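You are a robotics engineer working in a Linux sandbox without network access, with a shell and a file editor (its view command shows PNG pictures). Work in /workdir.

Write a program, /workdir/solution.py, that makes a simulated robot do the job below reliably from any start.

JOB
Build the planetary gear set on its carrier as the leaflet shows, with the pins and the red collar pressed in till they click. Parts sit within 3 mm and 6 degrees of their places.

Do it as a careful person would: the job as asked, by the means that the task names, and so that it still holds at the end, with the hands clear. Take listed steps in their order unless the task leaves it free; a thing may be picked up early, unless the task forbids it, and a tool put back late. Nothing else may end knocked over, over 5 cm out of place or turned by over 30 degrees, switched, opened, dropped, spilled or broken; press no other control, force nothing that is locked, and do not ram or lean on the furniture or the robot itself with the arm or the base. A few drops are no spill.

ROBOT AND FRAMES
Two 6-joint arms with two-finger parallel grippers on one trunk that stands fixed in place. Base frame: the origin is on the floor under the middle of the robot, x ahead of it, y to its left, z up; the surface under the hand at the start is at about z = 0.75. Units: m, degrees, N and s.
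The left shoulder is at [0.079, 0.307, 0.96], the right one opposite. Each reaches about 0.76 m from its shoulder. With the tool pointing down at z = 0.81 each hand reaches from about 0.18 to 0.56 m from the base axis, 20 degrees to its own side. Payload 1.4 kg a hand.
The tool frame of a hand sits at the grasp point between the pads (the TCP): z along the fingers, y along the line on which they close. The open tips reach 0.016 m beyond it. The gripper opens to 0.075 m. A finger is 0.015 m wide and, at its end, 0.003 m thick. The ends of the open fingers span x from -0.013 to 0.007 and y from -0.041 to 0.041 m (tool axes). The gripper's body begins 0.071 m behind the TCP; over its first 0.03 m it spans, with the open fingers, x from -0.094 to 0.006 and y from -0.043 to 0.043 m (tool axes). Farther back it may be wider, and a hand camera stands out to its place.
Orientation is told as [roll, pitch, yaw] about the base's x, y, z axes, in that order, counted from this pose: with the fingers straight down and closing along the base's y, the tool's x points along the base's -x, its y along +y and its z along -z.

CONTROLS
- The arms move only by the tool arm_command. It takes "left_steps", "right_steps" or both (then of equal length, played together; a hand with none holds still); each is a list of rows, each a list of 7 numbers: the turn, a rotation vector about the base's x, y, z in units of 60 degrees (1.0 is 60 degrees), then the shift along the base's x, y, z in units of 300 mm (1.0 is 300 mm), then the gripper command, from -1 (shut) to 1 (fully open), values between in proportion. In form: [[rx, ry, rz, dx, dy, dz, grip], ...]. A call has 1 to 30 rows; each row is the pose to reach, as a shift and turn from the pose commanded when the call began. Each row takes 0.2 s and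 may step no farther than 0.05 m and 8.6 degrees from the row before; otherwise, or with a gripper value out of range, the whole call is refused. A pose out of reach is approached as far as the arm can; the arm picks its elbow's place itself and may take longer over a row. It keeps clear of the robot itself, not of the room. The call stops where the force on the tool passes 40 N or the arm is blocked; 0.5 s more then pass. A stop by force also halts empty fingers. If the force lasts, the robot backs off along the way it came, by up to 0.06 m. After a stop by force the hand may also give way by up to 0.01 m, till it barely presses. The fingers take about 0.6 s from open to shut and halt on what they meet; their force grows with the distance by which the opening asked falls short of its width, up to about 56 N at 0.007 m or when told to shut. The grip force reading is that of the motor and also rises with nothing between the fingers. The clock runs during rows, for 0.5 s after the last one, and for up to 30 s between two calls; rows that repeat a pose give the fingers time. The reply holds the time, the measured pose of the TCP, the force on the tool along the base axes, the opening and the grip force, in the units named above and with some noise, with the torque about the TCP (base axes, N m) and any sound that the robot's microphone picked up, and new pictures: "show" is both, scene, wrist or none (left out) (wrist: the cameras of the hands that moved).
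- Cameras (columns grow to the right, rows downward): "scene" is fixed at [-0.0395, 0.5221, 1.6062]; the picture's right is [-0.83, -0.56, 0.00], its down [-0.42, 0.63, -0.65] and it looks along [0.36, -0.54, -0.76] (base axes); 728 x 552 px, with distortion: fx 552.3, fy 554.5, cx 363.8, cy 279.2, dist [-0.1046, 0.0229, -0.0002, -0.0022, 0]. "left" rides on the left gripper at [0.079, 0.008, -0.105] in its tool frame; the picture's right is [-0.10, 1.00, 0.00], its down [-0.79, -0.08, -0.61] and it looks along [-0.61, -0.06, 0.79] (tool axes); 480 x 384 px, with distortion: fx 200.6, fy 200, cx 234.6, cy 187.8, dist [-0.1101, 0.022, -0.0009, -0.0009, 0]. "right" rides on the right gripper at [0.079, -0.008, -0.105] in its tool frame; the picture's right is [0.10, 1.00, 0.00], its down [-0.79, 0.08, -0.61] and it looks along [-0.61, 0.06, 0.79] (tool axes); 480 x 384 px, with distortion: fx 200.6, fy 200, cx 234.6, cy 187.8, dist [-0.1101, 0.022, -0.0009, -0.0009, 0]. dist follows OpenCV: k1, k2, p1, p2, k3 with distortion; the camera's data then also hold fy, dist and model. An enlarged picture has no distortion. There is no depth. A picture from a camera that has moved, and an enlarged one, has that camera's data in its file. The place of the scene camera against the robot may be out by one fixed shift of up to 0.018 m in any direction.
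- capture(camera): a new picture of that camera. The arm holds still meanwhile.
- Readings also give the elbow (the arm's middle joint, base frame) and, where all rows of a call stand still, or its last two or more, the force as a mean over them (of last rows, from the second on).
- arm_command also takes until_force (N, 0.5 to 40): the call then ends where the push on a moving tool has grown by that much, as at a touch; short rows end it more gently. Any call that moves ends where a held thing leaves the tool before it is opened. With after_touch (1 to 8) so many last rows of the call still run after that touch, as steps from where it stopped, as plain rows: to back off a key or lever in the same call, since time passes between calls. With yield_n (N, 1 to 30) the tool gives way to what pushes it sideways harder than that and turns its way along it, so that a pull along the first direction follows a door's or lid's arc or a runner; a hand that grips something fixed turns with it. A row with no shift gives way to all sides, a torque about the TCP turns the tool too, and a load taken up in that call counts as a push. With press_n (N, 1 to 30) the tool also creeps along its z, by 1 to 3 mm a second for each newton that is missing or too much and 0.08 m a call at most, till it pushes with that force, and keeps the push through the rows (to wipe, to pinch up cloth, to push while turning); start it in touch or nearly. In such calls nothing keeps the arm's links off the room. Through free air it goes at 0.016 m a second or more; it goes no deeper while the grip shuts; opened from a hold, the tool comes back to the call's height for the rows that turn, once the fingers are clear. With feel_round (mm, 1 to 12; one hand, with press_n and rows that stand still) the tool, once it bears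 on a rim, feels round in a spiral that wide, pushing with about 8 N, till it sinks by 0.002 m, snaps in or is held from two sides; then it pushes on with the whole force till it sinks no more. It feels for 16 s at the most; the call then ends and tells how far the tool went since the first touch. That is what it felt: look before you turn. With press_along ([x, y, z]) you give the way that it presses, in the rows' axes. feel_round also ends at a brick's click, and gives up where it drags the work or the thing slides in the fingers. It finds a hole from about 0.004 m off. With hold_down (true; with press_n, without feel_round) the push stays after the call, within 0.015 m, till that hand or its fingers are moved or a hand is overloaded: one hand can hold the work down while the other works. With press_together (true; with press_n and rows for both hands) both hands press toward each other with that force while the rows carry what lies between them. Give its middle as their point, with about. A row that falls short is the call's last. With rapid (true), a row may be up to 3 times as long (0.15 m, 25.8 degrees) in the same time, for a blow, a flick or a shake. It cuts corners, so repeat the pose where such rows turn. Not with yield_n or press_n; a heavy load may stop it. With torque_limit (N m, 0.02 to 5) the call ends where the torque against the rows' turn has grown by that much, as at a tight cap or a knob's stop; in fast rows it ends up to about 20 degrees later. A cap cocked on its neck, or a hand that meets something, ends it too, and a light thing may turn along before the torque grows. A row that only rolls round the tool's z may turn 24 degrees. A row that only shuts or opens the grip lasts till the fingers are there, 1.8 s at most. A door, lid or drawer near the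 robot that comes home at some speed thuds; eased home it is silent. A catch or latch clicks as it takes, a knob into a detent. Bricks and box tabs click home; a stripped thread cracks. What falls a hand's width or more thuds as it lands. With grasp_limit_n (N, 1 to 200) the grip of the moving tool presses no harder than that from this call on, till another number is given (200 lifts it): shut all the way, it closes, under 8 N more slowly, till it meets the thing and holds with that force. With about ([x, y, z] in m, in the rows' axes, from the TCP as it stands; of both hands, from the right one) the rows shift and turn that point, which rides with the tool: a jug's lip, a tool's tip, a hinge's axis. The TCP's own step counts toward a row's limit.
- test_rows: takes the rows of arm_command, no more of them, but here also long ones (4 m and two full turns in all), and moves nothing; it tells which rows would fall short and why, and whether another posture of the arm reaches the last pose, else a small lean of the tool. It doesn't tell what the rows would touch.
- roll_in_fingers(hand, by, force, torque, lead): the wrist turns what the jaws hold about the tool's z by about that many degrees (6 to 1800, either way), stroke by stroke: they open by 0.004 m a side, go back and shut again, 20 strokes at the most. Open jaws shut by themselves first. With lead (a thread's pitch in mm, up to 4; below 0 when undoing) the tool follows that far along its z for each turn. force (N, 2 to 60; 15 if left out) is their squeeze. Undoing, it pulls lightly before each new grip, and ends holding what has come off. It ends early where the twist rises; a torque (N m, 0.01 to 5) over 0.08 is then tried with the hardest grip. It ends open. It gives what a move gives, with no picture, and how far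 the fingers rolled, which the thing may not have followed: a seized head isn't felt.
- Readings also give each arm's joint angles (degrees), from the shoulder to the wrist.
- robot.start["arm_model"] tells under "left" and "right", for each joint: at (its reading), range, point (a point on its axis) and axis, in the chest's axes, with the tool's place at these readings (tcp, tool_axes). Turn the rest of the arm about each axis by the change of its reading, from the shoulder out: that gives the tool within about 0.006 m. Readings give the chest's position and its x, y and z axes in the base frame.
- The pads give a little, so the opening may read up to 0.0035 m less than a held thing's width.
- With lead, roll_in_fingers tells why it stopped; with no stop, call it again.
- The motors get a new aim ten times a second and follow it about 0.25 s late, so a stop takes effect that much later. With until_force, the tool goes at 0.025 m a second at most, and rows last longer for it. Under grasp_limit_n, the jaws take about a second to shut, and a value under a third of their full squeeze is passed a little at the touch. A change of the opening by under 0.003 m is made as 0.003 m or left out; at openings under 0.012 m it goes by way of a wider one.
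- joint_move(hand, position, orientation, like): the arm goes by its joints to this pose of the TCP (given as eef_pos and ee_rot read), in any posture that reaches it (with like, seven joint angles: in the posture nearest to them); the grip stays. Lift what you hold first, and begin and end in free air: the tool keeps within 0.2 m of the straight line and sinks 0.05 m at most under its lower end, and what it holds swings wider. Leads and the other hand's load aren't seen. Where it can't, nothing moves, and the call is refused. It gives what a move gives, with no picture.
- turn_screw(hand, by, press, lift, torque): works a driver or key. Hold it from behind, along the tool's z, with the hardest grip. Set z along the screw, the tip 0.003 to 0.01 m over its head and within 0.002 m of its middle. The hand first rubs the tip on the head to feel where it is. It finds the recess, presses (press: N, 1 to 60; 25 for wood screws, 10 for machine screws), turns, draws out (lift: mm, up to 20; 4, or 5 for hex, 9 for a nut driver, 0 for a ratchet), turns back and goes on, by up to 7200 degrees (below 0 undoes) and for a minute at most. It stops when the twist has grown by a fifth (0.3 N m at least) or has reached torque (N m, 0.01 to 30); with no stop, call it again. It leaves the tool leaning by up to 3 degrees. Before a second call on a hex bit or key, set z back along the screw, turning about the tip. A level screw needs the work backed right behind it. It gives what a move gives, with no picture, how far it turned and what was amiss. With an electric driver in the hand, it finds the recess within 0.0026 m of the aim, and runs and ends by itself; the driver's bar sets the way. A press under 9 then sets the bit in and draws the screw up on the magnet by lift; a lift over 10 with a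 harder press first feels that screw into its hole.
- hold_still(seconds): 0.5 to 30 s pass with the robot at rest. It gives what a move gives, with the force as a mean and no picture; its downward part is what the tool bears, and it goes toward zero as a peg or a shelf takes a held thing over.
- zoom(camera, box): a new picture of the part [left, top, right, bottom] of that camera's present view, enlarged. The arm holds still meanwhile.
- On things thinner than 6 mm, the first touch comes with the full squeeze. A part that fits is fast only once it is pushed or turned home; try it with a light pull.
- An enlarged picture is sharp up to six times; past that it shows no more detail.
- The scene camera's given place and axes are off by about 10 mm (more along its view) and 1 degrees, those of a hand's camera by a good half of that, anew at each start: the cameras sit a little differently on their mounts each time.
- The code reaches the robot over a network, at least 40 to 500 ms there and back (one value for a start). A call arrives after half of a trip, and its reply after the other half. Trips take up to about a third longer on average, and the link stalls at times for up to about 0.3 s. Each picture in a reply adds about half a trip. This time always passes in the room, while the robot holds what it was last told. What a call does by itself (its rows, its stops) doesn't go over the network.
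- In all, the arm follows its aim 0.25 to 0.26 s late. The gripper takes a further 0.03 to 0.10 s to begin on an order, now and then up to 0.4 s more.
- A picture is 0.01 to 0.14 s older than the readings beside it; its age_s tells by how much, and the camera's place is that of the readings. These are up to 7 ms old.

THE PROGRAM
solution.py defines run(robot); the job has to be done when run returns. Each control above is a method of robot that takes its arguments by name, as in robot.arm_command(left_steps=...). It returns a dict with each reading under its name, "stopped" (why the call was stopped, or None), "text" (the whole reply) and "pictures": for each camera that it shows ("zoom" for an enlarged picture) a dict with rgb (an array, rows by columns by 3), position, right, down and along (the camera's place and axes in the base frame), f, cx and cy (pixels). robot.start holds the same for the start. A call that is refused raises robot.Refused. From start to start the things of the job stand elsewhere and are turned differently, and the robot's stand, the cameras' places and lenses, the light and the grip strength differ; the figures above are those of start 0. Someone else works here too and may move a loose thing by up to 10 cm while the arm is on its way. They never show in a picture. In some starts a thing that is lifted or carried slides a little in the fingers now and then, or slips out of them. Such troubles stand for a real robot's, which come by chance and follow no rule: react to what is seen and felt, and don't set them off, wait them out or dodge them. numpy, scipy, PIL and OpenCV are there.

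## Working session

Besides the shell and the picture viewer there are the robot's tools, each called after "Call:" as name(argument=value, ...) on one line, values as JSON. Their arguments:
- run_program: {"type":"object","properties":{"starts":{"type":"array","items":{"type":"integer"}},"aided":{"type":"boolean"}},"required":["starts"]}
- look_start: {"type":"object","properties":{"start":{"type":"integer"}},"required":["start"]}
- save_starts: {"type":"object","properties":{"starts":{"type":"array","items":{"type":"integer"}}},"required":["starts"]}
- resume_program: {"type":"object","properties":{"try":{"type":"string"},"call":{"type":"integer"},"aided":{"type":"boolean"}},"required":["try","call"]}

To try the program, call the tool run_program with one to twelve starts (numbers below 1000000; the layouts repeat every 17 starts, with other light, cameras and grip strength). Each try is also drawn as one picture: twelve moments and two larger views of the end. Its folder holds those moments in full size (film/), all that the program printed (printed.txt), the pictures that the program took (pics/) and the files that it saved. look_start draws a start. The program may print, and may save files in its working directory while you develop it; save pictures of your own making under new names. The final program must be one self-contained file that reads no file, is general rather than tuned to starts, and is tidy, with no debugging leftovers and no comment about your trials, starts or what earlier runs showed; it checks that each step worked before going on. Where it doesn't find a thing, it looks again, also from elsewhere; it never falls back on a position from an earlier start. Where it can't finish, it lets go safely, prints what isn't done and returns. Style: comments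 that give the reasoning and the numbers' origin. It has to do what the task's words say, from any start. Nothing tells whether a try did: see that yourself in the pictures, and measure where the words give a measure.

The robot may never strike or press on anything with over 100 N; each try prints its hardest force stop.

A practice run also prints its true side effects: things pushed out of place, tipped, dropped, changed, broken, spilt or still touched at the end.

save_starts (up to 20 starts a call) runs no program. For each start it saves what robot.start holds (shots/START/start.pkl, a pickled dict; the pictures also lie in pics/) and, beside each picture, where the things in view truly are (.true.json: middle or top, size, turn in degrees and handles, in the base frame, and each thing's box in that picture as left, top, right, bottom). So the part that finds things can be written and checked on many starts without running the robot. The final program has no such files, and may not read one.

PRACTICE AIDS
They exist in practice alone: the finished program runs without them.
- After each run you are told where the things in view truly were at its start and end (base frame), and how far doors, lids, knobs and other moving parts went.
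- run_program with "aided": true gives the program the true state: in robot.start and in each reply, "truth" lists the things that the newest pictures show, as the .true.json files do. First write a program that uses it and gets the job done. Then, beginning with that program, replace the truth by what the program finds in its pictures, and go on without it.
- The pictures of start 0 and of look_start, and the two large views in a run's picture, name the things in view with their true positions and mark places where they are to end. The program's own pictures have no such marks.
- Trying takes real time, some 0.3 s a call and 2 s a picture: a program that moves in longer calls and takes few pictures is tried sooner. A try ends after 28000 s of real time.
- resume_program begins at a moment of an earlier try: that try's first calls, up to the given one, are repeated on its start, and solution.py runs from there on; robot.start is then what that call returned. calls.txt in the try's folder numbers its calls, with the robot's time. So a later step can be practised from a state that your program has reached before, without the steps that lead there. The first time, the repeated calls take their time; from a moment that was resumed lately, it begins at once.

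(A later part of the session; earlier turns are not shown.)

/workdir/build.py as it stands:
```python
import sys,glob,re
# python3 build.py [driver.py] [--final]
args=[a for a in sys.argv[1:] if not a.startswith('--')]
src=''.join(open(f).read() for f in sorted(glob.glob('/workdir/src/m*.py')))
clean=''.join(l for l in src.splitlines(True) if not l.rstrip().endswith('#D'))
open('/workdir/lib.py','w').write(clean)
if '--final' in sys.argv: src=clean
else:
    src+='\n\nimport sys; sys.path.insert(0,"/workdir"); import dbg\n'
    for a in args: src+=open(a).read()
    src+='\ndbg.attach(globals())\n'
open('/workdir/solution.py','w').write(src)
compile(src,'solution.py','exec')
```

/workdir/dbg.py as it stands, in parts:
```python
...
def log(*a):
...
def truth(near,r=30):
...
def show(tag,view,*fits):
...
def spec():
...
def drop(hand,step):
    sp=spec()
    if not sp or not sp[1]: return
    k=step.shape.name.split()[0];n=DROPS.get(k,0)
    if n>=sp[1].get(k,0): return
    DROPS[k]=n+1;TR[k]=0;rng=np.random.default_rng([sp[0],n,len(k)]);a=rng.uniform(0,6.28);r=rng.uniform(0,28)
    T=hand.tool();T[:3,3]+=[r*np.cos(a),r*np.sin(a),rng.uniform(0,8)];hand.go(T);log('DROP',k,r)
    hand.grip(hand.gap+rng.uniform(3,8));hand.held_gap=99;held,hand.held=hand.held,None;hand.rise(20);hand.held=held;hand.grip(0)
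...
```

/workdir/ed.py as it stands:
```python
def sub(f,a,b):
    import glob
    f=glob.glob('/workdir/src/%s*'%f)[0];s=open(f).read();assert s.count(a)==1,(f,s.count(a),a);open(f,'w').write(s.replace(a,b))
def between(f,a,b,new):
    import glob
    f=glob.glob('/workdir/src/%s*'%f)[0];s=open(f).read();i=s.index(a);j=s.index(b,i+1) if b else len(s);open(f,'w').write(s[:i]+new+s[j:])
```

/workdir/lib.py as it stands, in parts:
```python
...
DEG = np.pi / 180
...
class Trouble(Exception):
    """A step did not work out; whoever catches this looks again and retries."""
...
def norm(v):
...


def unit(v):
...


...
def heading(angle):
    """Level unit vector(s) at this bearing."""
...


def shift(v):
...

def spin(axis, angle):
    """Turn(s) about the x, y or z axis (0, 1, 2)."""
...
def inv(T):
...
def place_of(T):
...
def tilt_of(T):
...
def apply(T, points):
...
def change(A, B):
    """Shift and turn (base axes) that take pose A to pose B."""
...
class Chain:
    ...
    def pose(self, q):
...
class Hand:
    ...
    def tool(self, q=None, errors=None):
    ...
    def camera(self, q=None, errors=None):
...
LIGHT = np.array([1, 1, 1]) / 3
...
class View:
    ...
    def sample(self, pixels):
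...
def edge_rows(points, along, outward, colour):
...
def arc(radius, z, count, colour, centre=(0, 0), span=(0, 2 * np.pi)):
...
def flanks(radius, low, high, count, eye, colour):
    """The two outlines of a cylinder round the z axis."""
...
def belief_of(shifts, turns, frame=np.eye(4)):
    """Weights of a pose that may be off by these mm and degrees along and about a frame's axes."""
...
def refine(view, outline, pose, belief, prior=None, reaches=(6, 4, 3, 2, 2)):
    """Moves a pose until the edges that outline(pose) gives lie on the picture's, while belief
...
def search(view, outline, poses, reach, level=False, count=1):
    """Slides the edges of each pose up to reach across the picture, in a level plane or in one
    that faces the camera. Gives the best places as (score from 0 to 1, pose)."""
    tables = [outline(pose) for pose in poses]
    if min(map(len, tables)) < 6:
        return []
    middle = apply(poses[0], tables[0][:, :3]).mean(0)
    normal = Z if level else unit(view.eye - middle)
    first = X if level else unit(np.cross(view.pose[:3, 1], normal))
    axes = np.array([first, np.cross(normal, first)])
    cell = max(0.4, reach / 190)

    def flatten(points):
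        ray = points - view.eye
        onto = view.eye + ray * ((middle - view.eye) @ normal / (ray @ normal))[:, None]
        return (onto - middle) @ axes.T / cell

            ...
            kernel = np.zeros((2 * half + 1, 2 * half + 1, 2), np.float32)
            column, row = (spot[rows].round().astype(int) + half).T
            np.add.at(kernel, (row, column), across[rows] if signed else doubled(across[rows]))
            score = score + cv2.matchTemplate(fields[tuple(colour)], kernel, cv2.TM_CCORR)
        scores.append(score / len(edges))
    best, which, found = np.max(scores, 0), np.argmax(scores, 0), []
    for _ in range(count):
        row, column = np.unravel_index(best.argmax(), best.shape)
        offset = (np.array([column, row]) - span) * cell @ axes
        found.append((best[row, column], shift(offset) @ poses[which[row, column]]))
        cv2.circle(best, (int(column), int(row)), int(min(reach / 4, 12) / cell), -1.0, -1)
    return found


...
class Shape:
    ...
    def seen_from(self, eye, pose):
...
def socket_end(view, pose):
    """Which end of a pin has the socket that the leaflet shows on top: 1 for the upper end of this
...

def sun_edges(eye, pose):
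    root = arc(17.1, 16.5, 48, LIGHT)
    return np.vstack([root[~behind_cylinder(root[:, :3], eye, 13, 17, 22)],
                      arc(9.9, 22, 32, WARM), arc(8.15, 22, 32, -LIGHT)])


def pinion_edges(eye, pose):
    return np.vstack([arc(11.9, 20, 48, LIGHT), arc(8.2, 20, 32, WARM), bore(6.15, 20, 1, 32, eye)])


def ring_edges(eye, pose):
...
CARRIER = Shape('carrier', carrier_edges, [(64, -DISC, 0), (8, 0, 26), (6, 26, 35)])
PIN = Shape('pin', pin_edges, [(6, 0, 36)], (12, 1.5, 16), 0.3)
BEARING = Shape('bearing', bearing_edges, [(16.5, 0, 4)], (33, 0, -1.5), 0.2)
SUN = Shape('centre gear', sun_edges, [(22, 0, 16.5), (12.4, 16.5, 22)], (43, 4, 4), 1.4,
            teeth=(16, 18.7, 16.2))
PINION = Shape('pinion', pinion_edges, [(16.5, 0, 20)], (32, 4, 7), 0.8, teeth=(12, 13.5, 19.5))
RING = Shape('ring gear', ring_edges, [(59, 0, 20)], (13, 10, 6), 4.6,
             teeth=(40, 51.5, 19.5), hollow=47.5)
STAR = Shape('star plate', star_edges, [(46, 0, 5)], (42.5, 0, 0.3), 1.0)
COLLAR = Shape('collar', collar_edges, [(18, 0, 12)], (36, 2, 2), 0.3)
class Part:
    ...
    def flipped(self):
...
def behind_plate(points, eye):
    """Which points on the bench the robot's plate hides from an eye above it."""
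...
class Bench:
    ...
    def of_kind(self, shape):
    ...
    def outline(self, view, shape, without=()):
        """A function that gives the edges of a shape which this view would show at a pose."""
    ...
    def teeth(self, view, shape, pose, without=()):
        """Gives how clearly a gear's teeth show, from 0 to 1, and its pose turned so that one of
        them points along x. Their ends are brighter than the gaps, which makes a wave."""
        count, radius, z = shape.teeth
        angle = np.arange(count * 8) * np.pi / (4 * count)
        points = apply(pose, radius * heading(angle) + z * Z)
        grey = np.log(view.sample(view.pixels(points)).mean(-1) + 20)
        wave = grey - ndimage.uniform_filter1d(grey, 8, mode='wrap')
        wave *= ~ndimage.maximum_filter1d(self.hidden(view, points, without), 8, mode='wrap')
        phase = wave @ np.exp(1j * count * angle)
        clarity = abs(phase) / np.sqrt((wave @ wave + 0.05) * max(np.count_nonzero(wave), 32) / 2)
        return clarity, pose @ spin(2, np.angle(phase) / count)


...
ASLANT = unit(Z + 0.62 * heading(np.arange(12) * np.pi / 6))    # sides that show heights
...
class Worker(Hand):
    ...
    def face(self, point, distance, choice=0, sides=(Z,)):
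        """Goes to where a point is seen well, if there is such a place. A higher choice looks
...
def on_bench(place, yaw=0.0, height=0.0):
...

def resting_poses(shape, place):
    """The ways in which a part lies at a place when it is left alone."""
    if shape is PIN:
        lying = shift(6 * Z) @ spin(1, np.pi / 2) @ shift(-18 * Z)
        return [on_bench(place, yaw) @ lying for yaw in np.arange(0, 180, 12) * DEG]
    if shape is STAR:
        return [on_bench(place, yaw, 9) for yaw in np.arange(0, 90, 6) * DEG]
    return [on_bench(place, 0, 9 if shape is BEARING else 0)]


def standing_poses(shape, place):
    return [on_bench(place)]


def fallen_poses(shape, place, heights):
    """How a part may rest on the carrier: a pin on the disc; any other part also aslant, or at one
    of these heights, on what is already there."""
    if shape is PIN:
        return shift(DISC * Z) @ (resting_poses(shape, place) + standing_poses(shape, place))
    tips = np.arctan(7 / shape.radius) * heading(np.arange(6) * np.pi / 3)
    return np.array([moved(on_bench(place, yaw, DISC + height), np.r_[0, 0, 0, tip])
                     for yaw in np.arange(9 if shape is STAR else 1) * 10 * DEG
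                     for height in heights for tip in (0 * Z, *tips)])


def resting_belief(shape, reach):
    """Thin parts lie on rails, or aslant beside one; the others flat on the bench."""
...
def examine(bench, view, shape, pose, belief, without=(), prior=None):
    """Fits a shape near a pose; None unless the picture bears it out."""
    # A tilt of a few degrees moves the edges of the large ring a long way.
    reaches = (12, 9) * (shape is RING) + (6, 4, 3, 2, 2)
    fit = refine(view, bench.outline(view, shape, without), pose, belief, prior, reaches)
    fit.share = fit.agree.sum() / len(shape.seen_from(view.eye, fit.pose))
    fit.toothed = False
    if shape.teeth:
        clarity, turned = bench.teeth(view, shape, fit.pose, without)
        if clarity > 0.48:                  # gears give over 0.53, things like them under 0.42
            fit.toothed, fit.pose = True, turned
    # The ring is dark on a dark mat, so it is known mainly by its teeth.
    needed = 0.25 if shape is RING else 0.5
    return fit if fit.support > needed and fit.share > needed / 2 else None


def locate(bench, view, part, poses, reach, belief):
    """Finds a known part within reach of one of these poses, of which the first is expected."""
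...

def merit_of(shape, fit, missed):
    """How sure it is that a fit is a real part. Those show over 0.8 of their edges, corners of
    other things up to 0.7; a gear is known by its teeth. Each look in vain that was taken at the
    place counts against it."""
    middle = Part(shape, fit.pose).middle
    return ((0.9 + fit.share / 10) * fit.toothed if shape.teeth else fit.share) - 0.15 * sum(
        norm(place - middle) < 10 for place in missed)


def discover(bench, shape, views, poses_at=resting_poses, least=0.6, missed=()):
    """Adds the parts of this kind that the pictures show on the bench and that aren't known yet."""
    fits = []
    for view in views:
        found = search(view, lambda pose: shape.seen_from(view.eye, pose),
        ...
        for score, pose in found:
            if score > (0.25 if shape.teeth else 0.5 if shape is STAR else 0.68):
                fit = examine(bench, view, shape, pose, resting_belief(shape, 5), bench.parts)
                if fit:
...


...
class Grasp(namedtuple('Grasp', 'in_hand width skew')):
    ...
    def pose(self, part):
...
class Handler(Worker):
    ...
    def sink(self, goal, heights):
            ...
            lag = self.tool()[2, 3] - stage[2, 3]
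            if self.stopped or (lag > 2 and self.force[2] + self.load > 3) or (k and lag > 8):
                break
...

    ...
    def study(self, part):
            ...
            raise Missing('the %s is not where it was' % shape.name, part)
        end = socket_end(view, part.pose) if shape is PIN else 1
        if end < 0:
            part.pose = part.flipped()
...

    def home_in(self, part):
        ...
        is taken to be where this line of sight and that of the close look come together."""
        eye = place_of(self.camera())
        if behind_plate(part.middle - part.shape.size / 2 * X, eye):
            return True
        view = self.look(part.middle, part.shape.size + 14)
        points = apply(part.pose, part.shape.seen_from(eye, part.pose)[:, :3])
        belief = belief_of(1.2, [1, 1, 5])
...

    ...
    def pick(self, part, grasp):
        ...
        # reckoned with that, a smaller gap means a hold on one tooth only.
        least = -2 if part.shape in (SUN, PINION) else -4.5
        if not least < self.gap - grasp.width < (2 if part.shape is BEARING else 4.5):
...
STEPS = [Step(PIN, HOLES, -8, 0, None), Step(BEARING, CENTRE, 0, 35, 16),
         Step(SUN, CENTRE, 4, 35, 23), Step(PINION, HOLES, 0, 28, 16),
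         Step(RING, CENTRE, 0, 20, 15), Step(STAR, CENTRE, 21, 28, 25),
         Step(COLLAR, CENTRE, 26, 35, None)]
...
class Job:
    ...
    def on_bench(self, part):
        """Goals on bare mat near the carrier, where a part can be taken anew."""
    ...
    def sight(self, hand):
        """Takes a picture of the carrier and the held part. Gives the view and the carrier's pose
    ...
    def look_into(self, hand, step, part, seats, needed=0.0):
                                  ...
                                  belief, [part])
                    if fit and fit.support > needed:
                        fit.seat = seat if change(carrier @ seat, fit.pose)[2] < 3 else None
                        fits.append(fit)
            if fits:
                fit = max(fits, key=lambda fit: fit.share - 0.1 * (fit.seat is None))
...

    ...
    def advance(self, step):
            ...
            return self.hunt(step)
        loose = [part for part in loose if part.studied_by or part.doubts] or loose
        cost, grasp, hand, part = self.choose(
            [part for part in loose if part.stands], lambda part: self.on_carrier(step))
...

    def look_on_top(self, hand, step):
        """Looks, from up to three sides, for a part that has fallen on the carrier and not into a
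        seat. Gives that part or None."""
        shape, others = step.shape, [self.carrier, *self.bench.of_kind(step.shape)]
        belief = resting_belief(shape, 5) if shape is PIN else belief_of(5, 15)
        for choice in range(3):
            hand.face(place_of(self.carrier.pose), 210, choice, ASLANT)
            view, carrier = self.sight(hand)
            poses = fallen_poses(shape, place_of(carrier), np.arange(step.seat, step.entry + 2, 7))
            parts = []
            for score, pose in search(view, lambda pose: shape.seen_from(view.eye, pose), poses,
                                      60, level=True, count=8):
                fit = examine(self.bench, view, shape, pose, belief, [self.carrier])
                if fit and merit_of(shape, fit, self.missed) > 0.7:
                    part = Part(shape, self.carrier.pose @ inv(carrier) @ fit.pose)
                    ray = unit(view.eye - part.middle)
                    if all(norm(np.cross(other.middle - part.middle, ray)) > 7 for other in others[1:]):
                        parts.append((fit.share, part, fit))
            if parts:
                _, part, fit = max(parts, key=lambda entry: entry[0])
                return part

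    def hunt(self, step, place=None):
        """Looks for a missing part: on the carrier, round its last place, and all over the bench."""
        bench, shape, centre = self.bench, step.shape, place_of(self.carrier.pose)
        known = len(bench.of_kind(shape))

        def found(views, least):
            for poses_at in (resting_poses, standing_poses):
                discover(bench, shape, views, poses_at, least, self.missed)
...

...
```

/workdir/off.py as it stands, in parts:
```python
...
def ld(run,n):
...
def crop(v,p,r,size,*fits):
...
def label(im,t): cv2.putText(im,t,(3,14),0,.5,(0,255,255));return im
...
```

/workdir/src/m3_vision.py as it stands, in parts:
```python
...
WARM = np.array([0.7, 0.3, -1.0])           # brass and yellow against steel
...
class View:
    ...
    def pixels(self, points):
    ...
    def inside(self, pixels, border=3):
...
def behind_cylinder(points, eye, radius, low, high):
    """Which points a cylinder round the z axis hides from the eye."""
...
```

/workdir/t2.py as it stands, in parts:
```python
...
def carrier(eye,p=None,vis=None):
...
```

View /workdir/v/a.png

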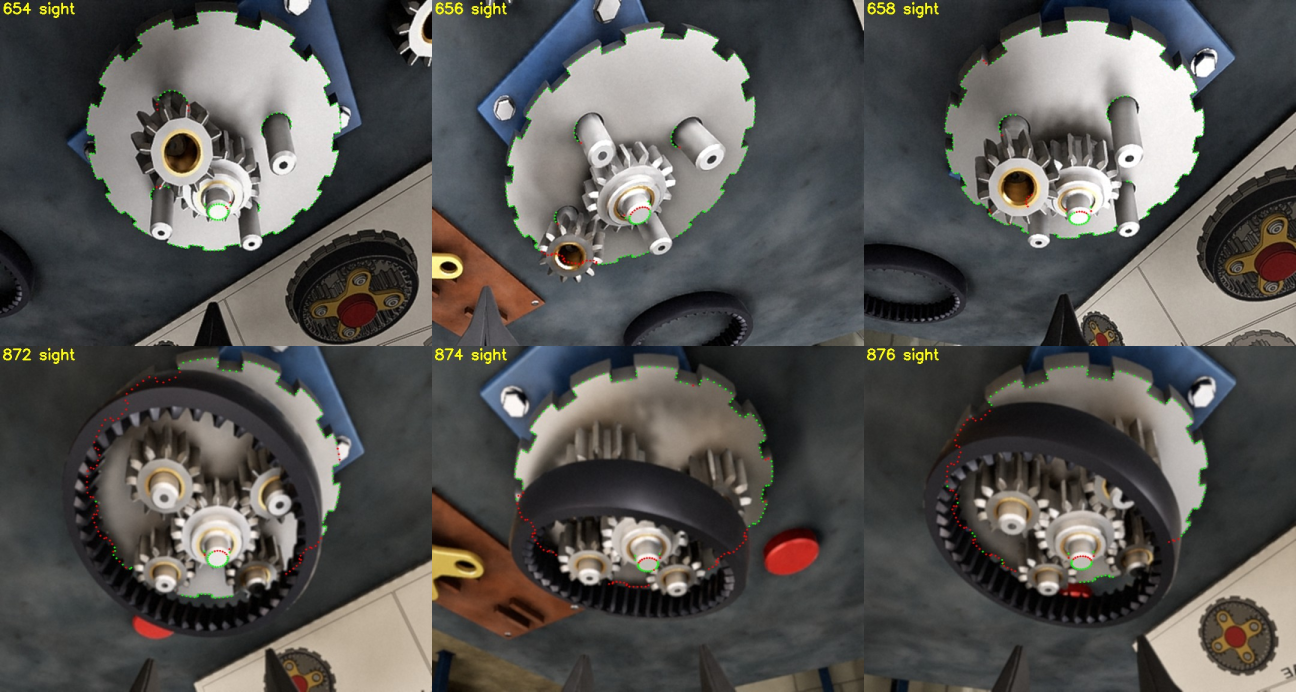

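```bash
cd /workdir && cp -r src src_bak7 && cat > e1.py <<'E'
from ed import *
sub('m3',"""    middle = apply(poses[0], tables[0][:, :3]).mean(0)
    normal = Z if level else unit(view.eye - middle)
""","""    middles = np.array([apply(T, E[:, :3]).mean(0) for T, E in zip(poses, tables)])
    middle = middles[0]
    normal = Z if level else unit(view.eye - middle)
    depths = (middles - view.eye) @ normal / ((middle - view.eye) @ normal)
""")
sub('m3',"""        offset = (np.array([column, row]) - span) * cell @ axes
        found.append((best[row, column], shift(offset) @ poses[which[row, column]]))
""","""        offset, k = (np.array([column, row]) - span) * cell @ axes, which[row, column]
        found.append((best[row, column], shift(depths[k] * offset) @ poses[k]))
""")
sub('m7',"""def standing_poses(shape, place):
    return [on_bench(place)]
""","""def standing_poses(shape, place):
    return [on_bench(place), Part(shape, on_bench(place)).flipped()][:1 + (shape is PIN)]
""")
sub('m7',"""    tips = np.arctan(7 / shape.radius) * heading(np.arange(6) * np.pi / 3)
""","""    tips = np.arctan(7 / shape.radius) * heading(np.arange(6) * np.pi / 3)
    if shape.radius > 40:                   # the larger, the more a few degrees show
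        tips = np.vstack([tips, 1.9 * norm(tips[0]) * heading(np.arange(12) * np.pi / 6)])
""")
E
python3 e1.py && python3 build.py >/dev/null; cat > o51.py <<'E'
from off import *
import time,sys
CASES=[('040_start89',(654,656,658,660,665),PINION),('040_start98',(872,874,876,878,882),RING),('040_start96',(1069,1071,1073),STAR),('040_start95',(177,179,181),PIN)]
ims=[]
for run,ns,shape in CASES:
  step=[s for s in STEPS if s.shape is shape][0]
  for n in ns:
    job,h,v=ld(run,n);b=job.bench;c=job.carrier.pose;t=time.time()
    ol=b.outline(v,CARRIER,[job.carrier]);c=refine(v,ol,c,belief_of(2,[.3,.3,1]),c,(9,6,4,3,2,2)).pose
    belief = resting_belief(shape, 5) if shape is PIN else belief_of(5, 15)
    found=[]
    for off in (0*X,*38*heading(np.arange(6)*np.pi/3)):
        poses = fallen_poses(shape, place_of(c)+off, np.arange(step.seat, step.entry + 2, 7))
        found+=search(v,lambda pose: shape.seen_from(v.eye, pose), poses,24,level=True,count=2)
    F=[(s,examine(b,v,shape,p,belief,[job.carrier])) for s,p in found];F=[(s,f) for s,f in F if f]
    F.sort(key=lambda e:-e[1].share)
    print(run,n,'%.1fs'%(time.time()-t),*['\n    %.2f %.2f %.2f %d %s %.0f'%(s,f.share,f.support,f.toothed,Part(shape,f.pose).middle,tilt_of(f.pose)/DEG) for s,f in F[:2]])
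    ims.append(label(crop(v,place_of(c)+20*Z,80,300,F[0][1] if F else None),str(n)))
ims+=[ims[0]*0]*(-len(ims)%6)
cv2.imwrite('v/a.png',np.vstack([np.hstack(ims[i:i+6]) for i in range(0,len(ims),6)]))
E
rm -f v/a.png; python3 o51.py
```

```text
040_start89 654 3.1s 
    0.46 0.90 0.90 1 [469.44  74.94 819.95] 22 
    0.84 0.88 0.88 1 [469.87  74.31 818.91] 23
040_start89 656 3.3s 
    0.52 0.68 0.68 0 [472.83  73.54 818.38] 22 
    0.51 0.66 0.66 0 [471.25  70.01 814.46] 22
040_start89 658 3.6s 
    0.81 0.89 0.89 1 [469.33  76.49 819.22] 22 
    0.80 0.87 0.87 1 [471.7   72.33 814.99] 23
040_start89 660 2.2s 
    0.75 0.85 0.85 1 [473.02  72.07 812.91] 20 
    0.79 0.84 0.84 1 [469.59  77.24 812.1 ] 20
040_start89 665 2.1s 
    0.80 0.89 0.89 1 [472.3   71.62 813.76] 23 
    0.77 0.77 0.82 0 [470.44  80.76 807.04] 31
040_start98 872 11.5s
040_start98 874 14.7s 
    0.27 0.26 0.28 0 [448.95   3.5  794.19] 14
040_start98 876 15.6s 
    0.28 0.29 0.29 0 [462.4    8.46 799.53] 12 
    0.26 0.28 0.31 0 [470.14   0.75 793.49] 4
040_start98 878 7.5s 
    0.22 0.36 0.36 1 [458.04  13.03 810.59] 14 
    0.43 0.33 0.33 0 [460.54  12.57 813.87] 19
040_start98 882 9.4s 
    0.52 0.71 0.71 0 [455.38  12.27 805.25] 15 
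    0.27 0.42 0.46 0 [453.68  10.27 798.44] 9
040_start96 1069 31.1s 
    0.83 0.87 0.87 0 [449.66  -6.82 815.07] 11 
    0.60 0.86 0.86 0 [449.65  -6.83 815.08] 11
040_start96 1071 31.0s 
    0.66 0.78 0.78 0 [450.46  -8.39 814.61] 11 
    0.68 0.76 0.76 0 [450.46  -8.41 814.61] 11
040_start96 1073 29.6s 
    0.64 0.85 0.85 0 [451.    -7.39 814.72] 11 
    0.74 0.85 0.85 0 [451.    -7.39 814.72] 11
040_start95 177 0.8s 
    0.67 0.89 0.89 0 [438.38 -45.57 800.06] 0 
    0.65 0.89 0.89 0 [438.38 -45.58 800.07] 0
040_start95 179 0.9s 
    0.63 0.90 0.90 0 [439.38 -45.76 799.95] 1 
    0.60 0.90 0.90 0 [439.51 -45.9  800.12] 1
040_start95 181 0.9s 
    0.53 0.80 0.80 0 [438.84 -45.65 799.78] 1 
    0.52 0.80 0.80 0 [438.8  -45.72 799.88] 1
```

View /workdir/v/a.png

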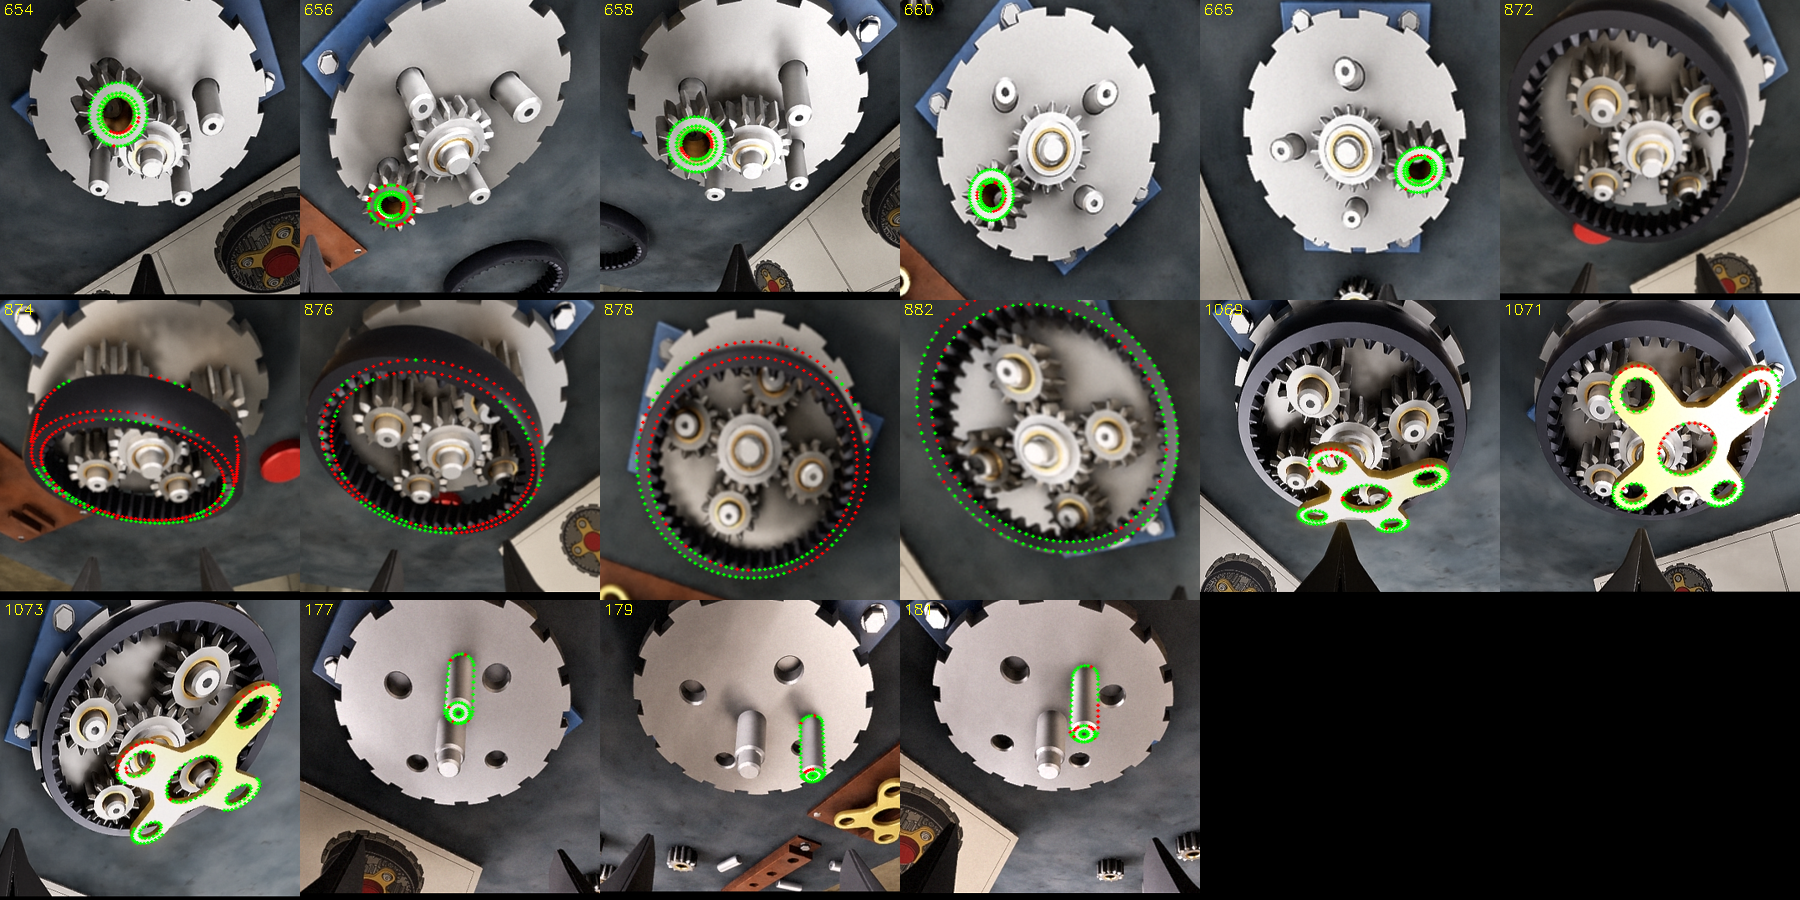

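```bash
cd /workdir && ls runs/040_start89/pics | head -5; ls runs/040_start89/pics | wc -l; cat > o52.py <<'E'
from off import *
ims=[]
for run,ns,p in (('040_start87',(837,841,843,847,849,852,854),[561,-42,772]),('040_start89',(848,851,854,856,858,862,864),[514,-85,767])):
  for n in ns:
    job,h,v=ld(run,n);p=np.array(p,float)
    if v.inside(v.pixels(p)): ims.append(label(crop(v,p,48,300),str(n)))
ims+=[ims[0]*0]*(-len(ims)%5)
cv2.imwrite('v/a.png',np.vstack([np.hstack(ims[i:i+5]) for i in range(0,len(ims),5)]))
E
rm -f v/a.png; python3 o52.py; sed -n 1,94p src/m3_vision.py | grep -A12 -E "^def (arc|flanks|segment|edge_rows)|^LIGHT"
```

```text
000_left.json
000_left.png
000_right.json
000_right.png
000_scene.json
684
LIGHT = np.array([1, 1, 1]) / 3
WARM = np.array([0.7, 0.3, -1.0])           # brass and yellow against steel
RED = np.array([1.0, -0.8, -0.2])
EITHER = np.zeros(3)


def project(lens, seen):
    """Pixels of points given in the camera's axes."""
    depth = np.maximum(seen[..., 2], 1.0)
    x, y = seen[..., 0] / depth, seen[..., 1] / depth
    if lens.get('dist') is not None:
        k1, k2, p1, p2, k3 = lens['dist']
        r = np.minimum(x * x + y * y, 4)    # the polynomial means nothing outside the picture
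--
def edge_rows(points, along, outward, colour):
    return np.hstack([np.broadcast_to(part, points.shape)
                      for part in (points, along, outward, colour)])


def arc(radius, z, count, colour, centre=(0, 0), span=(0, 2 * np.pi)):
    angle = span[0] + (np.arange(count) + 0.5) / count * (span[1] - span[0])
    return edge_rows(radius * heading(angle) + [centre[0], centre[1], z],
                     heading(angle + np.pi / 2), heading(angle), colour)


def segment(a, b, count, outward, colour):
    a, b = np.array(a, float), np.array(b, float)
    share = (np.arange(count)[:, None] + 0.5) / count
    return edge_rows(a + share * (b - a), unit(b - a), outward, colour)


def flanks(radius, low, high, count, eye, colour):
    """The two outlines of a cylinder round the z axis."""
    bearing = np.arctan2(eye[1], eye[0])
    half = np.arccos(min(1, radius / max(norm(eye[:2]), 1e-6)))
    count = int(count * norm(unit(eye)[:2]) + 0.5)
    return np.vstack([segment(radius * out + low * Z, radius * out + high * Z, count, out, colour)
                      for out in heading(bearing + np.array([-half, half]))])


def bore(radius, top, chamfer, count, eye, centre=(0, 0)):
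```

View /workdir/v/a.png

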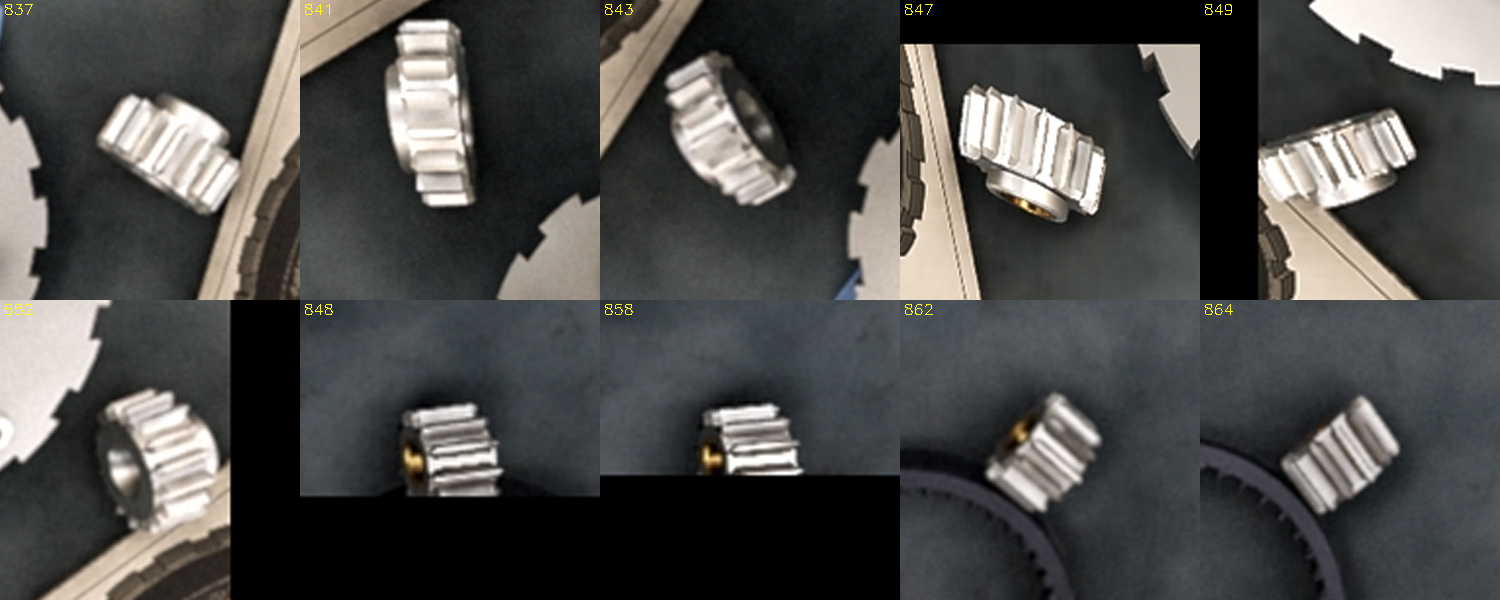

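```bash
cd /workdir && cat > e2.py <<'E'
from ed import *
sub('m4',"""def sun_edges(eye, pose):
    root =""",'''def lit_side(radius, inner, low, high, eye, pose):
    """The bright upper side of a cylinder that lies on the mat. Its ends are in shadow; on a gear,
    their rims are ragged, and lie at the inner radius on average."""
    edges = [flanks(radius, low + 1, high - 1, int(high - low) // 2, eye, LIGHT)]
    for z, out in ((low, -Z), (high, Z)):
        rim = arc(inner, z, int(3 * inner), LIGHT)
        rim = rim[(rim[:, 6:9] @ pose[2, :3] > 0.3) & (rim[:, 6:9] @ unit(eye * [1, 1, 0]) > 0.3)]
        edges.append(edge_rows(rim[:, :3], rim[:, 3:6], out, LIGHT))
    return np.vstack(edges)


def sun_edges(eye, pose):
    if abs(pose[2, 2]) < 0.2:
        gear, hub = lit_side(21.8, 18.5, 0, 16.5, eye, pose), lit_side(12.4, 12, 17, 22, eye, pose)
        beside_hub = (gear[:, 2] < 16) | (abs(gear[:, :3] @ unit(np.cross(eye, Z))) > 13)
        return np.vstack([gear[beside_hub], hub[hub[:, 2] > 21.5]])
    root =''')
sub('m4',"""def pinion_edges(eye, pose):
""","""def pinion_edges(eye, pose):
    if abs(pose[2, 2]) < 0.2:
        return lit_side(16.2, 13.3, 0, 20, eye, pose)
""")
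between('m7','def resting_poses','def fallen_poses','''def lying_poses(shape, place):
    lying = shift(shape.radius * Z) @ spin(1, np.pi / 2) @ shift(-shape.height / 2 * Z)
    return [on_bench(place, yaw * DEG) @ lying for yaw in range(0, 180 * (1 + (shape is SUN)), 12)]


def resting_poses(shape, place):
    """The ways in which a part lies at a place when it is left alone."""
    if shape is PIN:
        return lying_poses(shape, place)
    if shape is STAR:
        return [on_bench(place, yaw, 9) for yaw in np.arange(0, 90, 6) * DEG]
    return [on_bench(place, 0, 9 if shape is BEARING else 0)]


def tumbled_poses(shape, place):
    """The other ways in which it may come to rest after a fall."""
    if shape is PIN:
        return [on_bench(place), Part(shape, on_bench(place)).flipped()]
    return lying_poses(shape, place) if shape in (SUN, PINION, COLLAR) else [on_bench(place)]


''')
sub('m7',"resting_poses(shape, place) + standing_poses(shape, place)","resting_poses(shape, place) + tumbled_poses(shape, place)")
sub('m7',"if shape.radius > 40:                   # the larger, the more a few degrees show","if shape is RING:                       # it is so large that a few degrees show")
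sub('m9',"(resting_poses, standing_poses)","(resting_poses, tumbled_poses)")
E
python3 e2.py && python3 build.py >/dev/null; cat ed.py; cat > o53.py <<'E'
from off import *
ims=[]
for run,ns,p0,shape in (('040_start87',(837,841,843,847,849,852,854),[561,-42,772],SUN),('040_start89',(848,851,854,856,858,862,864),[514,-85,767],PINION)):
  for n in ns:
    job,h,v=ld(run,n);b=job.bench;p0=np.array(p0,float)
    found=search(v,lambda pose: shape.seen_from(v.eye, pose), tumbled_poses(shape,v.target),170,level=True,count=3)
    F=[(s,examine(b,v,shape,p,resting_belief(shape,5),b.parts)) for s,p in found]
    print(n,*[' | %.2f '%s+(f and '%.2f %s %.0f'%(f.share,Part(shape,f.pose).middle.round(),np.degrees(np.arctan2(*f.pose[1::-1,2]))) or '') for s,f in F])
    G=[f for s,f in F if f and norm(Part(shape,f.pose).middle-p0)<30]
    if v.inside(v.pixels(p0)): ims.append(label(crop(v,p0,48,300,*G[:1]),str(n)))
ims+=[ims[0]*0]*(-len(ims)%5)
cv2.imwrite('v/a.png',np.vstack([np.hstack(ims[i:i+5]) for i in range(0,len(ims),5)]))
E
rm -f v/a.png; python3 o53.py
```

```text
def sub(f,a,b):
    import glob
    f=glob.glob('/workdir/src/%s*'%f)[0];s=open(f).read();assert s.count(a)==1,(f,s.count(a),a);open(f,'w').write(s.replace(a,b))
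def between(f,a,b,new):
    import glob
    f=glob.glob('/workdir/src/%s*'%f)[0];s=open(f).read();i=s.index(a);j=s.index(b,i+1) if b else len(s);open(f,'w').write(s[:i]+new+s[j:])
837  | 0.87 0.98 [568. -41. 773.] 66  | 0.65   | 0.61 
841  | 0.87 0.95 [570. -41. 773.] 67  | 0.62   | 0.57 
843  | 0.90 0.87 [569. -41. 773.] 67  | 0.63   | 0.60 0.52 [639. -28. 772.] 144
847  | 0.84 0.87 [567. -39. 772.] 67  | 0.57   | 0.53 
849  | 0.75 0.71 [559. -38. 771.] 69  | 0.61   | 0.61 
852  | 0.64   | 0.61   | 0.59 
854  | 0.58   | 0.55   | 0.53 
848  | 0.77 0.55 [515. -78. 766.] 160  | 0.62 0.52 [516.  58. 767.] -7  | 0.57 
851  | 0.59 0.51 [518.  65. 767.] 124  | 0.57 0.57 [669. 136. 766.] 27  | 0.55 
854  | 0.56 0.64 [666.  72. 766.] 69  | 0.54 0.56 [676. 120. 766.] 169  | 0.53 0.71 [823. 158. 766.] 151
856  | 0.60 0.51 [515.  52. 766.] 89  | 0.56   | 0.56 
858  | 0.88 0.62 [336.  85. 767.] 134  | 0.88 0.52 [377.  88. 766.] 43  | 0.88 0.63 [376. 124. 767.] 140
862  | 0.87 0.80 [512. -85. 766.] 152  | 0.60   | 0.59 0.37 [373.  84. 767.] 47
864  | 0.86 0.96 [511. -88. 768.] 149  | 0.60 0.55 [703. -90. 767.] 52  | 0.58 0.65 [506. -95. 767.] 146
```

View /workdir/v/a.png

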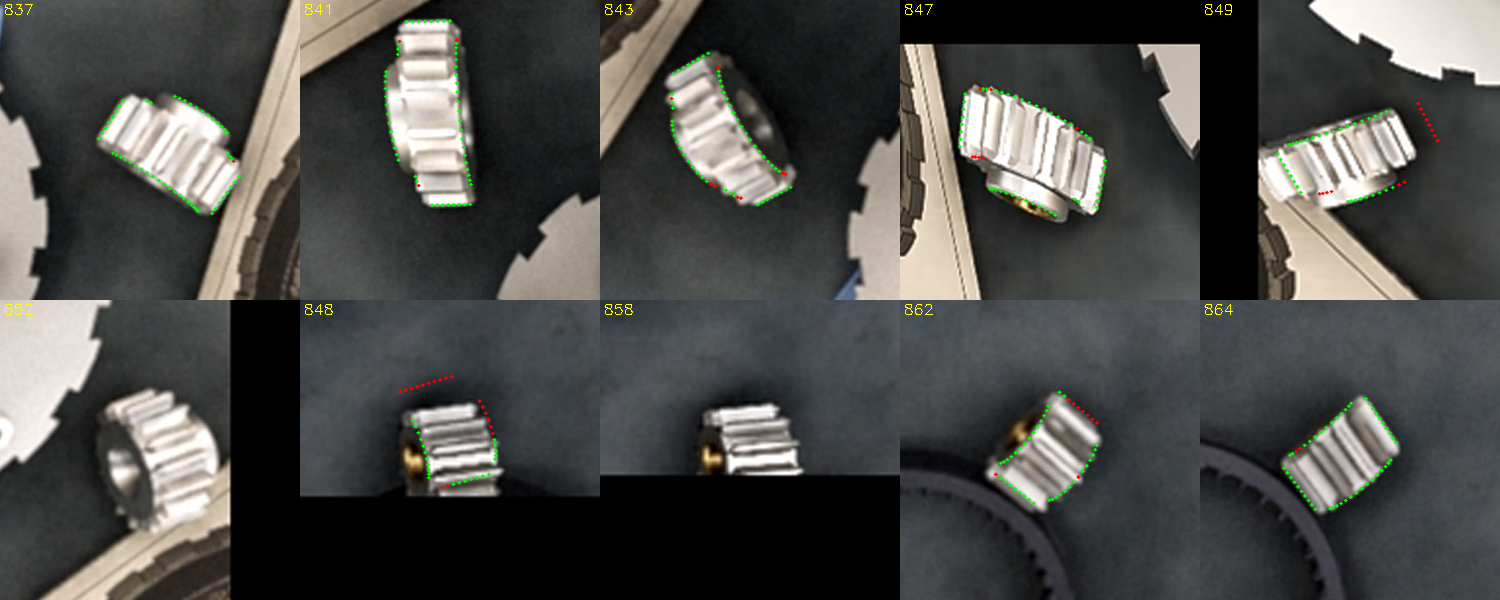

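```bash
cd /workdir && cat > e3.py <<'E'
from ed import *
sub('m7',"""    if shape.teeth:
        clarity""","""    if shape.teeth and not Part(shape, fit.pose).lies:
        clarity""")
between('m7','def merit_of','def discover','''def merit_of(shape, fit, missed):
    """How sure it is that a fit is a real part. Those show over 0.8 of their edges, corners of
    other things up to 0.7; a small gear's face is known by its teeth. Each look in vain that was
    taken at the place counts against it."""
    part = Part(shape, fit.pose)
    plain = fit.share * (part.lies or shape not in (SUN, PINION))
    vain = sum(norm(place - part.middle) < 10 for place in missed)
    return (0.9 + fit.share / 10 if fit.toothed else plain) - 0.15 * vain


''')
sub('m7',"""            if score > (0.25 if shape.teeth else 0.5 if shape is STAR else 0.68):
""","""            by_teeth = shape.teeth and not Part(shape, pose).lies
            if score > (0.25 if by_teeth else 0.5 if shape is STAR else 0.68):
""")
sub('m8',"""            if self.stopped or (lag > 2""","""            if not self.held and norm(change(stage, self.tool())[3:]) > 4 * DEG:
                raise Trouble('the %s arm does not follow in this posture' % self.side)
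            if self.stopped or (lag > 2""")
sub('m8',"""        eye = place_of(self.camera())
        if behind_plate(part.middle - part.shape.size / 2 * X, eye):
            return True
""","""        eye = place_of(self.camera())
        dark = part.lies and part.shape.teeth       # the face that it turns to the camera
        if dark or behind_plate(part.middle - part.shape.size / 2 * X, eye):
            return True
""")
sub('m8',"least = -2 if part.shape in (SUN, PINION) else -4.5","least = -2 if part.shape in (SUN, PINION) and not part.lies else -4.5")
sub('m9',"""                    if fit and fit.support > needed:
                        fit.seat = seat if change(carrier @ seat, fit.pose)[2] < 3 else None
                        fits.append(fit)
""","""                    above = change(carrier @ seat, fit.pose)[2] if fit else -np.inf
                    if above > -3 and fit.support > needed:     # any lower, it is the part beneath
                        fit.seat = seat if above < 3 else None
                        fits.append(fit)
""")
between('m9','    def look_on_top','    def hunt','''    def look_on_top(self, hand, step):
        """Looks, from above and from three sides, for a part that has fallen on the carrier and not
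        into a seat. Gives that part or None."""
        shape, heights = step.shape, np.arange(step.seat, step.entry + 2, 7)
        belief = resting_belief(shape, 5) if shape is PIN else belief_of(5, 15)
        for choice, sides in enumerate([[Z], ASLANT, ASLANT, ASLANT]):
            hand.face(place_of(self.carrier.pose), 210, max(choice - 1, 0), sides)
            view, carrier = self.sight(hand)
            found = []
            # From this near, a part looks different at each place; so each search is a short one.
            for offset in (0 * X, *38 * heading(np.arange(6) * np.pi / 3)):
                found += search(view, lambda pose: shape.seen_from(view.eye, pose),
                                fallen_poses(shape, place_of(carrier) + offset, heights), 24,
                                level=True, count=2)
            fits = [examine(self.bench, view, shape, pose, belief, [self.carrier])
                    for _, pose in found]
            for fit in sorted(filter(None, fits), key=lambda fit: -fit.share):
                part = Part(shape, self.carrier.pose @ inv(carrier) @ fit.pose)
                ray = unit(view.eye - part.middle)
                dbg.log('   top', fit.share, fit.support, fit.toothed, part.middle, tilt_of(fit.pose) / DEG)  #D
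                known = any(norm(np.cross(other.middle - part.middle, ray)) < 7
                            for other in self.bench.of_kind(shape))
                if merit_of(shape, fit, self.missed) > 0.7 and not known:
                    dbg.show('top', view, fit)  #D
                    return part

''')
E
python3 e3.py && python3 build.py >/dev/null; cat > o54.py <<'E'
from off import *
R=[]
for d in sorted(glob.glob('runs/03[7-9]*')+glob.glob('runs/040*')):
    L=open(d+'/log.txt').read()
    for n in re.findall(r'(\d+) spot centre gear \[[\d.]+ [\d.]+\]',L):
        job,h,v=ld(d.split('/')[1],int(n));b=job.bench;p=b.of_kind(SUN)[0]
        f=locate(b,v,p,[p.pose],14,resting_belief(SUN,8))
        if not f: continue
        ring=lambda r:np.log(v.sample(v.pixels(apply(f.pose,arc(r,22,32,LIGHT)[:,:3])))+20)@[1,0,-1]
        warm=f.edges[:,11]<0;warm&=f.edges[:,9]>0
        R.append((np.median(ring(9.0)-ring(11.2)),f.agree[warm].mean(),f.share,unit(v.eye-p.middle)[2]))
R=np.array(R);print(len(R));print(R[np.argsort(R[:,0])][[0,1,2,3,len(R)//2,-1]]);print(np.sort(R[:,1])[:5])
# every seat check so far: height seen
H={}
for f in glob.glob('runs/03[5-9]*/log.txt'):
    for l in open(f):
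        m=re.search(r'SEATED [\d.]+ \[([^\]]+)\] ([a-z ]+) \[',l)
        if m:
            a=np.array(m[1].split(),float).reshape(-1,2);H.setdefault(m[2],[]).append(a[a[:,0].argmax(),1])
for k,a in H.items(): print(k,len(a),np.sort(a)[[0,min(1,len(a)-1),len(a)//2,-1]])
E
python3 o54.py
```

```text
36
[[0.6  1.   0.98 1.  ]
 [0.62 1.   0.98 1.  ]
 [0.63 1.   1.   1.  ]
 [0.63 1.   0.93 1.  ]
 [0.72 1.   0.93 1.  ]
 [0.89 1.   0.76 0.94]]
[1. 1. 1. 1. 1.]
planet carrier 4 [-0.5 -0.4 -0.2  0.3]
centre gear 28 [-0.6 -0.5 -0.1  0.7]
pinion pin 18 [-0.2  0.2  0.8  1.6]
planet pinion 93 [-0.2 -0.1  0.7  2.5]
ring gear 26 [-0.7 -0.5 -0.3  0.3]
star plate 27 [-1.3 -1.1 -0.8 -0.5]
needle thrust bearing 25 [-0.4 -0.4 -0.1  0.7]
```

```bash
cd /workdir && cat > e4.py <<'E'
from ed import *
sub('m4',"""    root = arc(17.1, 16.5, 48, LIGHT)
    return np.vstack([root[~behind_cylinder(root[:, :3], eye, 13, 17, 22)],
                      arc(9.9, 22, 32, WARM), arc(8.15, 22, 32, -LIGHT)])
""",'''    if pose[2, 2] < 0:
        return np.vstack([arc(17.1, 0, 48, LIGHT), arc(8.15, 0, 32, -LIGHT)])
    root = arc(17.1, 16.5, 48, LIGHT)
    return np.vstack([root[~behind_cylinder(root[:, :3], eye, 13, 17, 22)],
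                      arc(9.9, 22, 32, WARM), arc(8.15, 22, 32, -LIGHT)])


def hub_end(view, pose):
    """1 if the centre gear is the way up that this pose says, else -1. Only its hub shows a brass
    bush, whose red over blue is twice that of the steel round it."""
    rings = np.array([arc(radius, 22 * (pose[2, 2] > 0), 32, LIGHT) for radius in (9, 11.2)])
    bush, steel = np.log(view.sample(view.pixels(apply(pose, rings[..., :3]))) + 20) @ [1, 0, -1]
    dbg.log('hub', np.median(bush - steel), pose[2, 2])  #D
    return np.sign(pose[2, 2] * (np.median(bush - steel) - 0.25))
''')
sub('m5',"""        points = apply(pose, radius * heading(angle) + z * Z)
""","""        points = apply(pose, radius * heading(angle) + z * (pose[2, 2] > 0) * Z)
""")
sub('m8',"""        end = socket_end(view, part.pose) if shape is PIN else 1
""","""        end = 1
        if shape is PIN or (shape is SUN and not part.lies):
            end = (socket_end if shape is PIN else hub_end)(view, part.pose)
""")
sub('m9',"""        loose = [part for part in loose if part.studied_by or part.doubts] or loose
""","""        dbg.tumble(loose)  #D
        loose = [part for part in loose if part.studied_by or part.doubts] or loose
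""")
E
python3 e4.py; python3 - <<'E'
s=open('/workdir/dbg.py').read()
s=s.replace("    if n>=sp[1].get(k,0): return\n","    if isinstance(sp[1].get(k,0),str) or n>=sp[1].get(k,0): return\n")
s+='''
TUM={}
def tumble(loose):
    sp=spec()
    if not sp or not sp[1] or len(loose)!=1: return
    part=loose[0];S=part.shape;k=S.name.split()[0];mode=sp[1].get(k)
    if not isinstance(mode,str) or TUM.get(k)=='done': return
    ap=G['apply'];F=G['shift'](S.height*G['Z'])@G['spin'](0,np.pi)
    if k not in TUM:
        old=S.edges;TUM[k]=(old,G['hub_end']);G['hub_end']=lambda v,p:1
        def e(eye,pose):
            if k!='centre' and pose[2,2]>0: return old(eye,pose)
            E=old(ap(F,eye),pose@F).copy();E[:,:3]=ap(F,E[:,:3]);E[:,3:6]=E[:,3:6]@F[:3,:3].T;E[:,6:9]=E[:,6:9]@F[:3,:3].T;return E
        S.edges=e;part.pose=part.flipped();part.studied_by=None;log('TUMBLE',k,mode);TUM[k+'id']=part
    elif (mode=='lie' and (part.moves or part is not TUM[k+'id'])) or (mode=='flip' and part.stands):
        S.edges,G['hub_end']=TUM[k];TUM[k]='done';TR[k]=0;log('TUMBLED',k,truth(part.middle))
        raise G['Missing']('harness',part)
'''
open('/workdir/dbg.py','w').write(s)
E
cat > drop <<'E'
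{103: {'centre':'flip','pinion':'lie','collar':'lie'}, 104: {'centre':'lie','pinion':'lie','star':2}, 106: {'centre':'flip','pinion':'lie','ring':1}, 108: {'pin':2,'centre':'lie','pinion':'lie','collar':'lie'}, 110: {'centre':'flip','pinion':3}, 112: {'pin':1,'ring':2,'star':1}, 113: {'centre':2,'ring':1,'collar':2}, 115: {'pinion':2,'star':1,'ring':1}}
E
python3 build.py; grep -n "def sample" -A8 src/m3_vision.py; grep -n "def apply" -A5 src/m1_geometry.py; python3 - <<'E'
import os;os.chdir('/workdir')
from off import *
import re
L=open('runs/039_start63/log.txt').read();n=int(re.findall(r'(\d+) spot centre gear',L)[0])
job,h,v=ld('039_start63',n);p=job.bench.of_kind(SUN)[0];f=locate(job.bench,v,p,[p.pose],14,resting_belief(SUN,8));print(hub_end(v,f.pose),hub_end(v,Part(SUN,f.pose).flipped()))
E
```

```text
62:    def sample(self, pixels):
63-        grid = pixels.astype(np.float32).reshape(len(pixels), -1, 2)
64-        colours = cv2.remap(self.rgb, grid, None, cv2.INTER_LINEAR, borderMode=cv2.BORDER_REPLICATE)
65-        return colours.reshape(pixels.shape[:-1] + (3,))
66-
67-
68-def edge_rows(points, along, outward, colour):
69-    return np.hstack([np.broadcast_to(part, points.shape)
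70-                      for part in (points, along, outward, colour)])
91:def apply(T, points):
92-    return points @ np.swapaxes(T[..., :3, :3], -1, -2) + (
93-        place_of(T) if T.ndim == 2 else place_of(T)[..., None, :])
94-
95-
96-def upright(place, yaw=0.0):
1.0 -1.0
```

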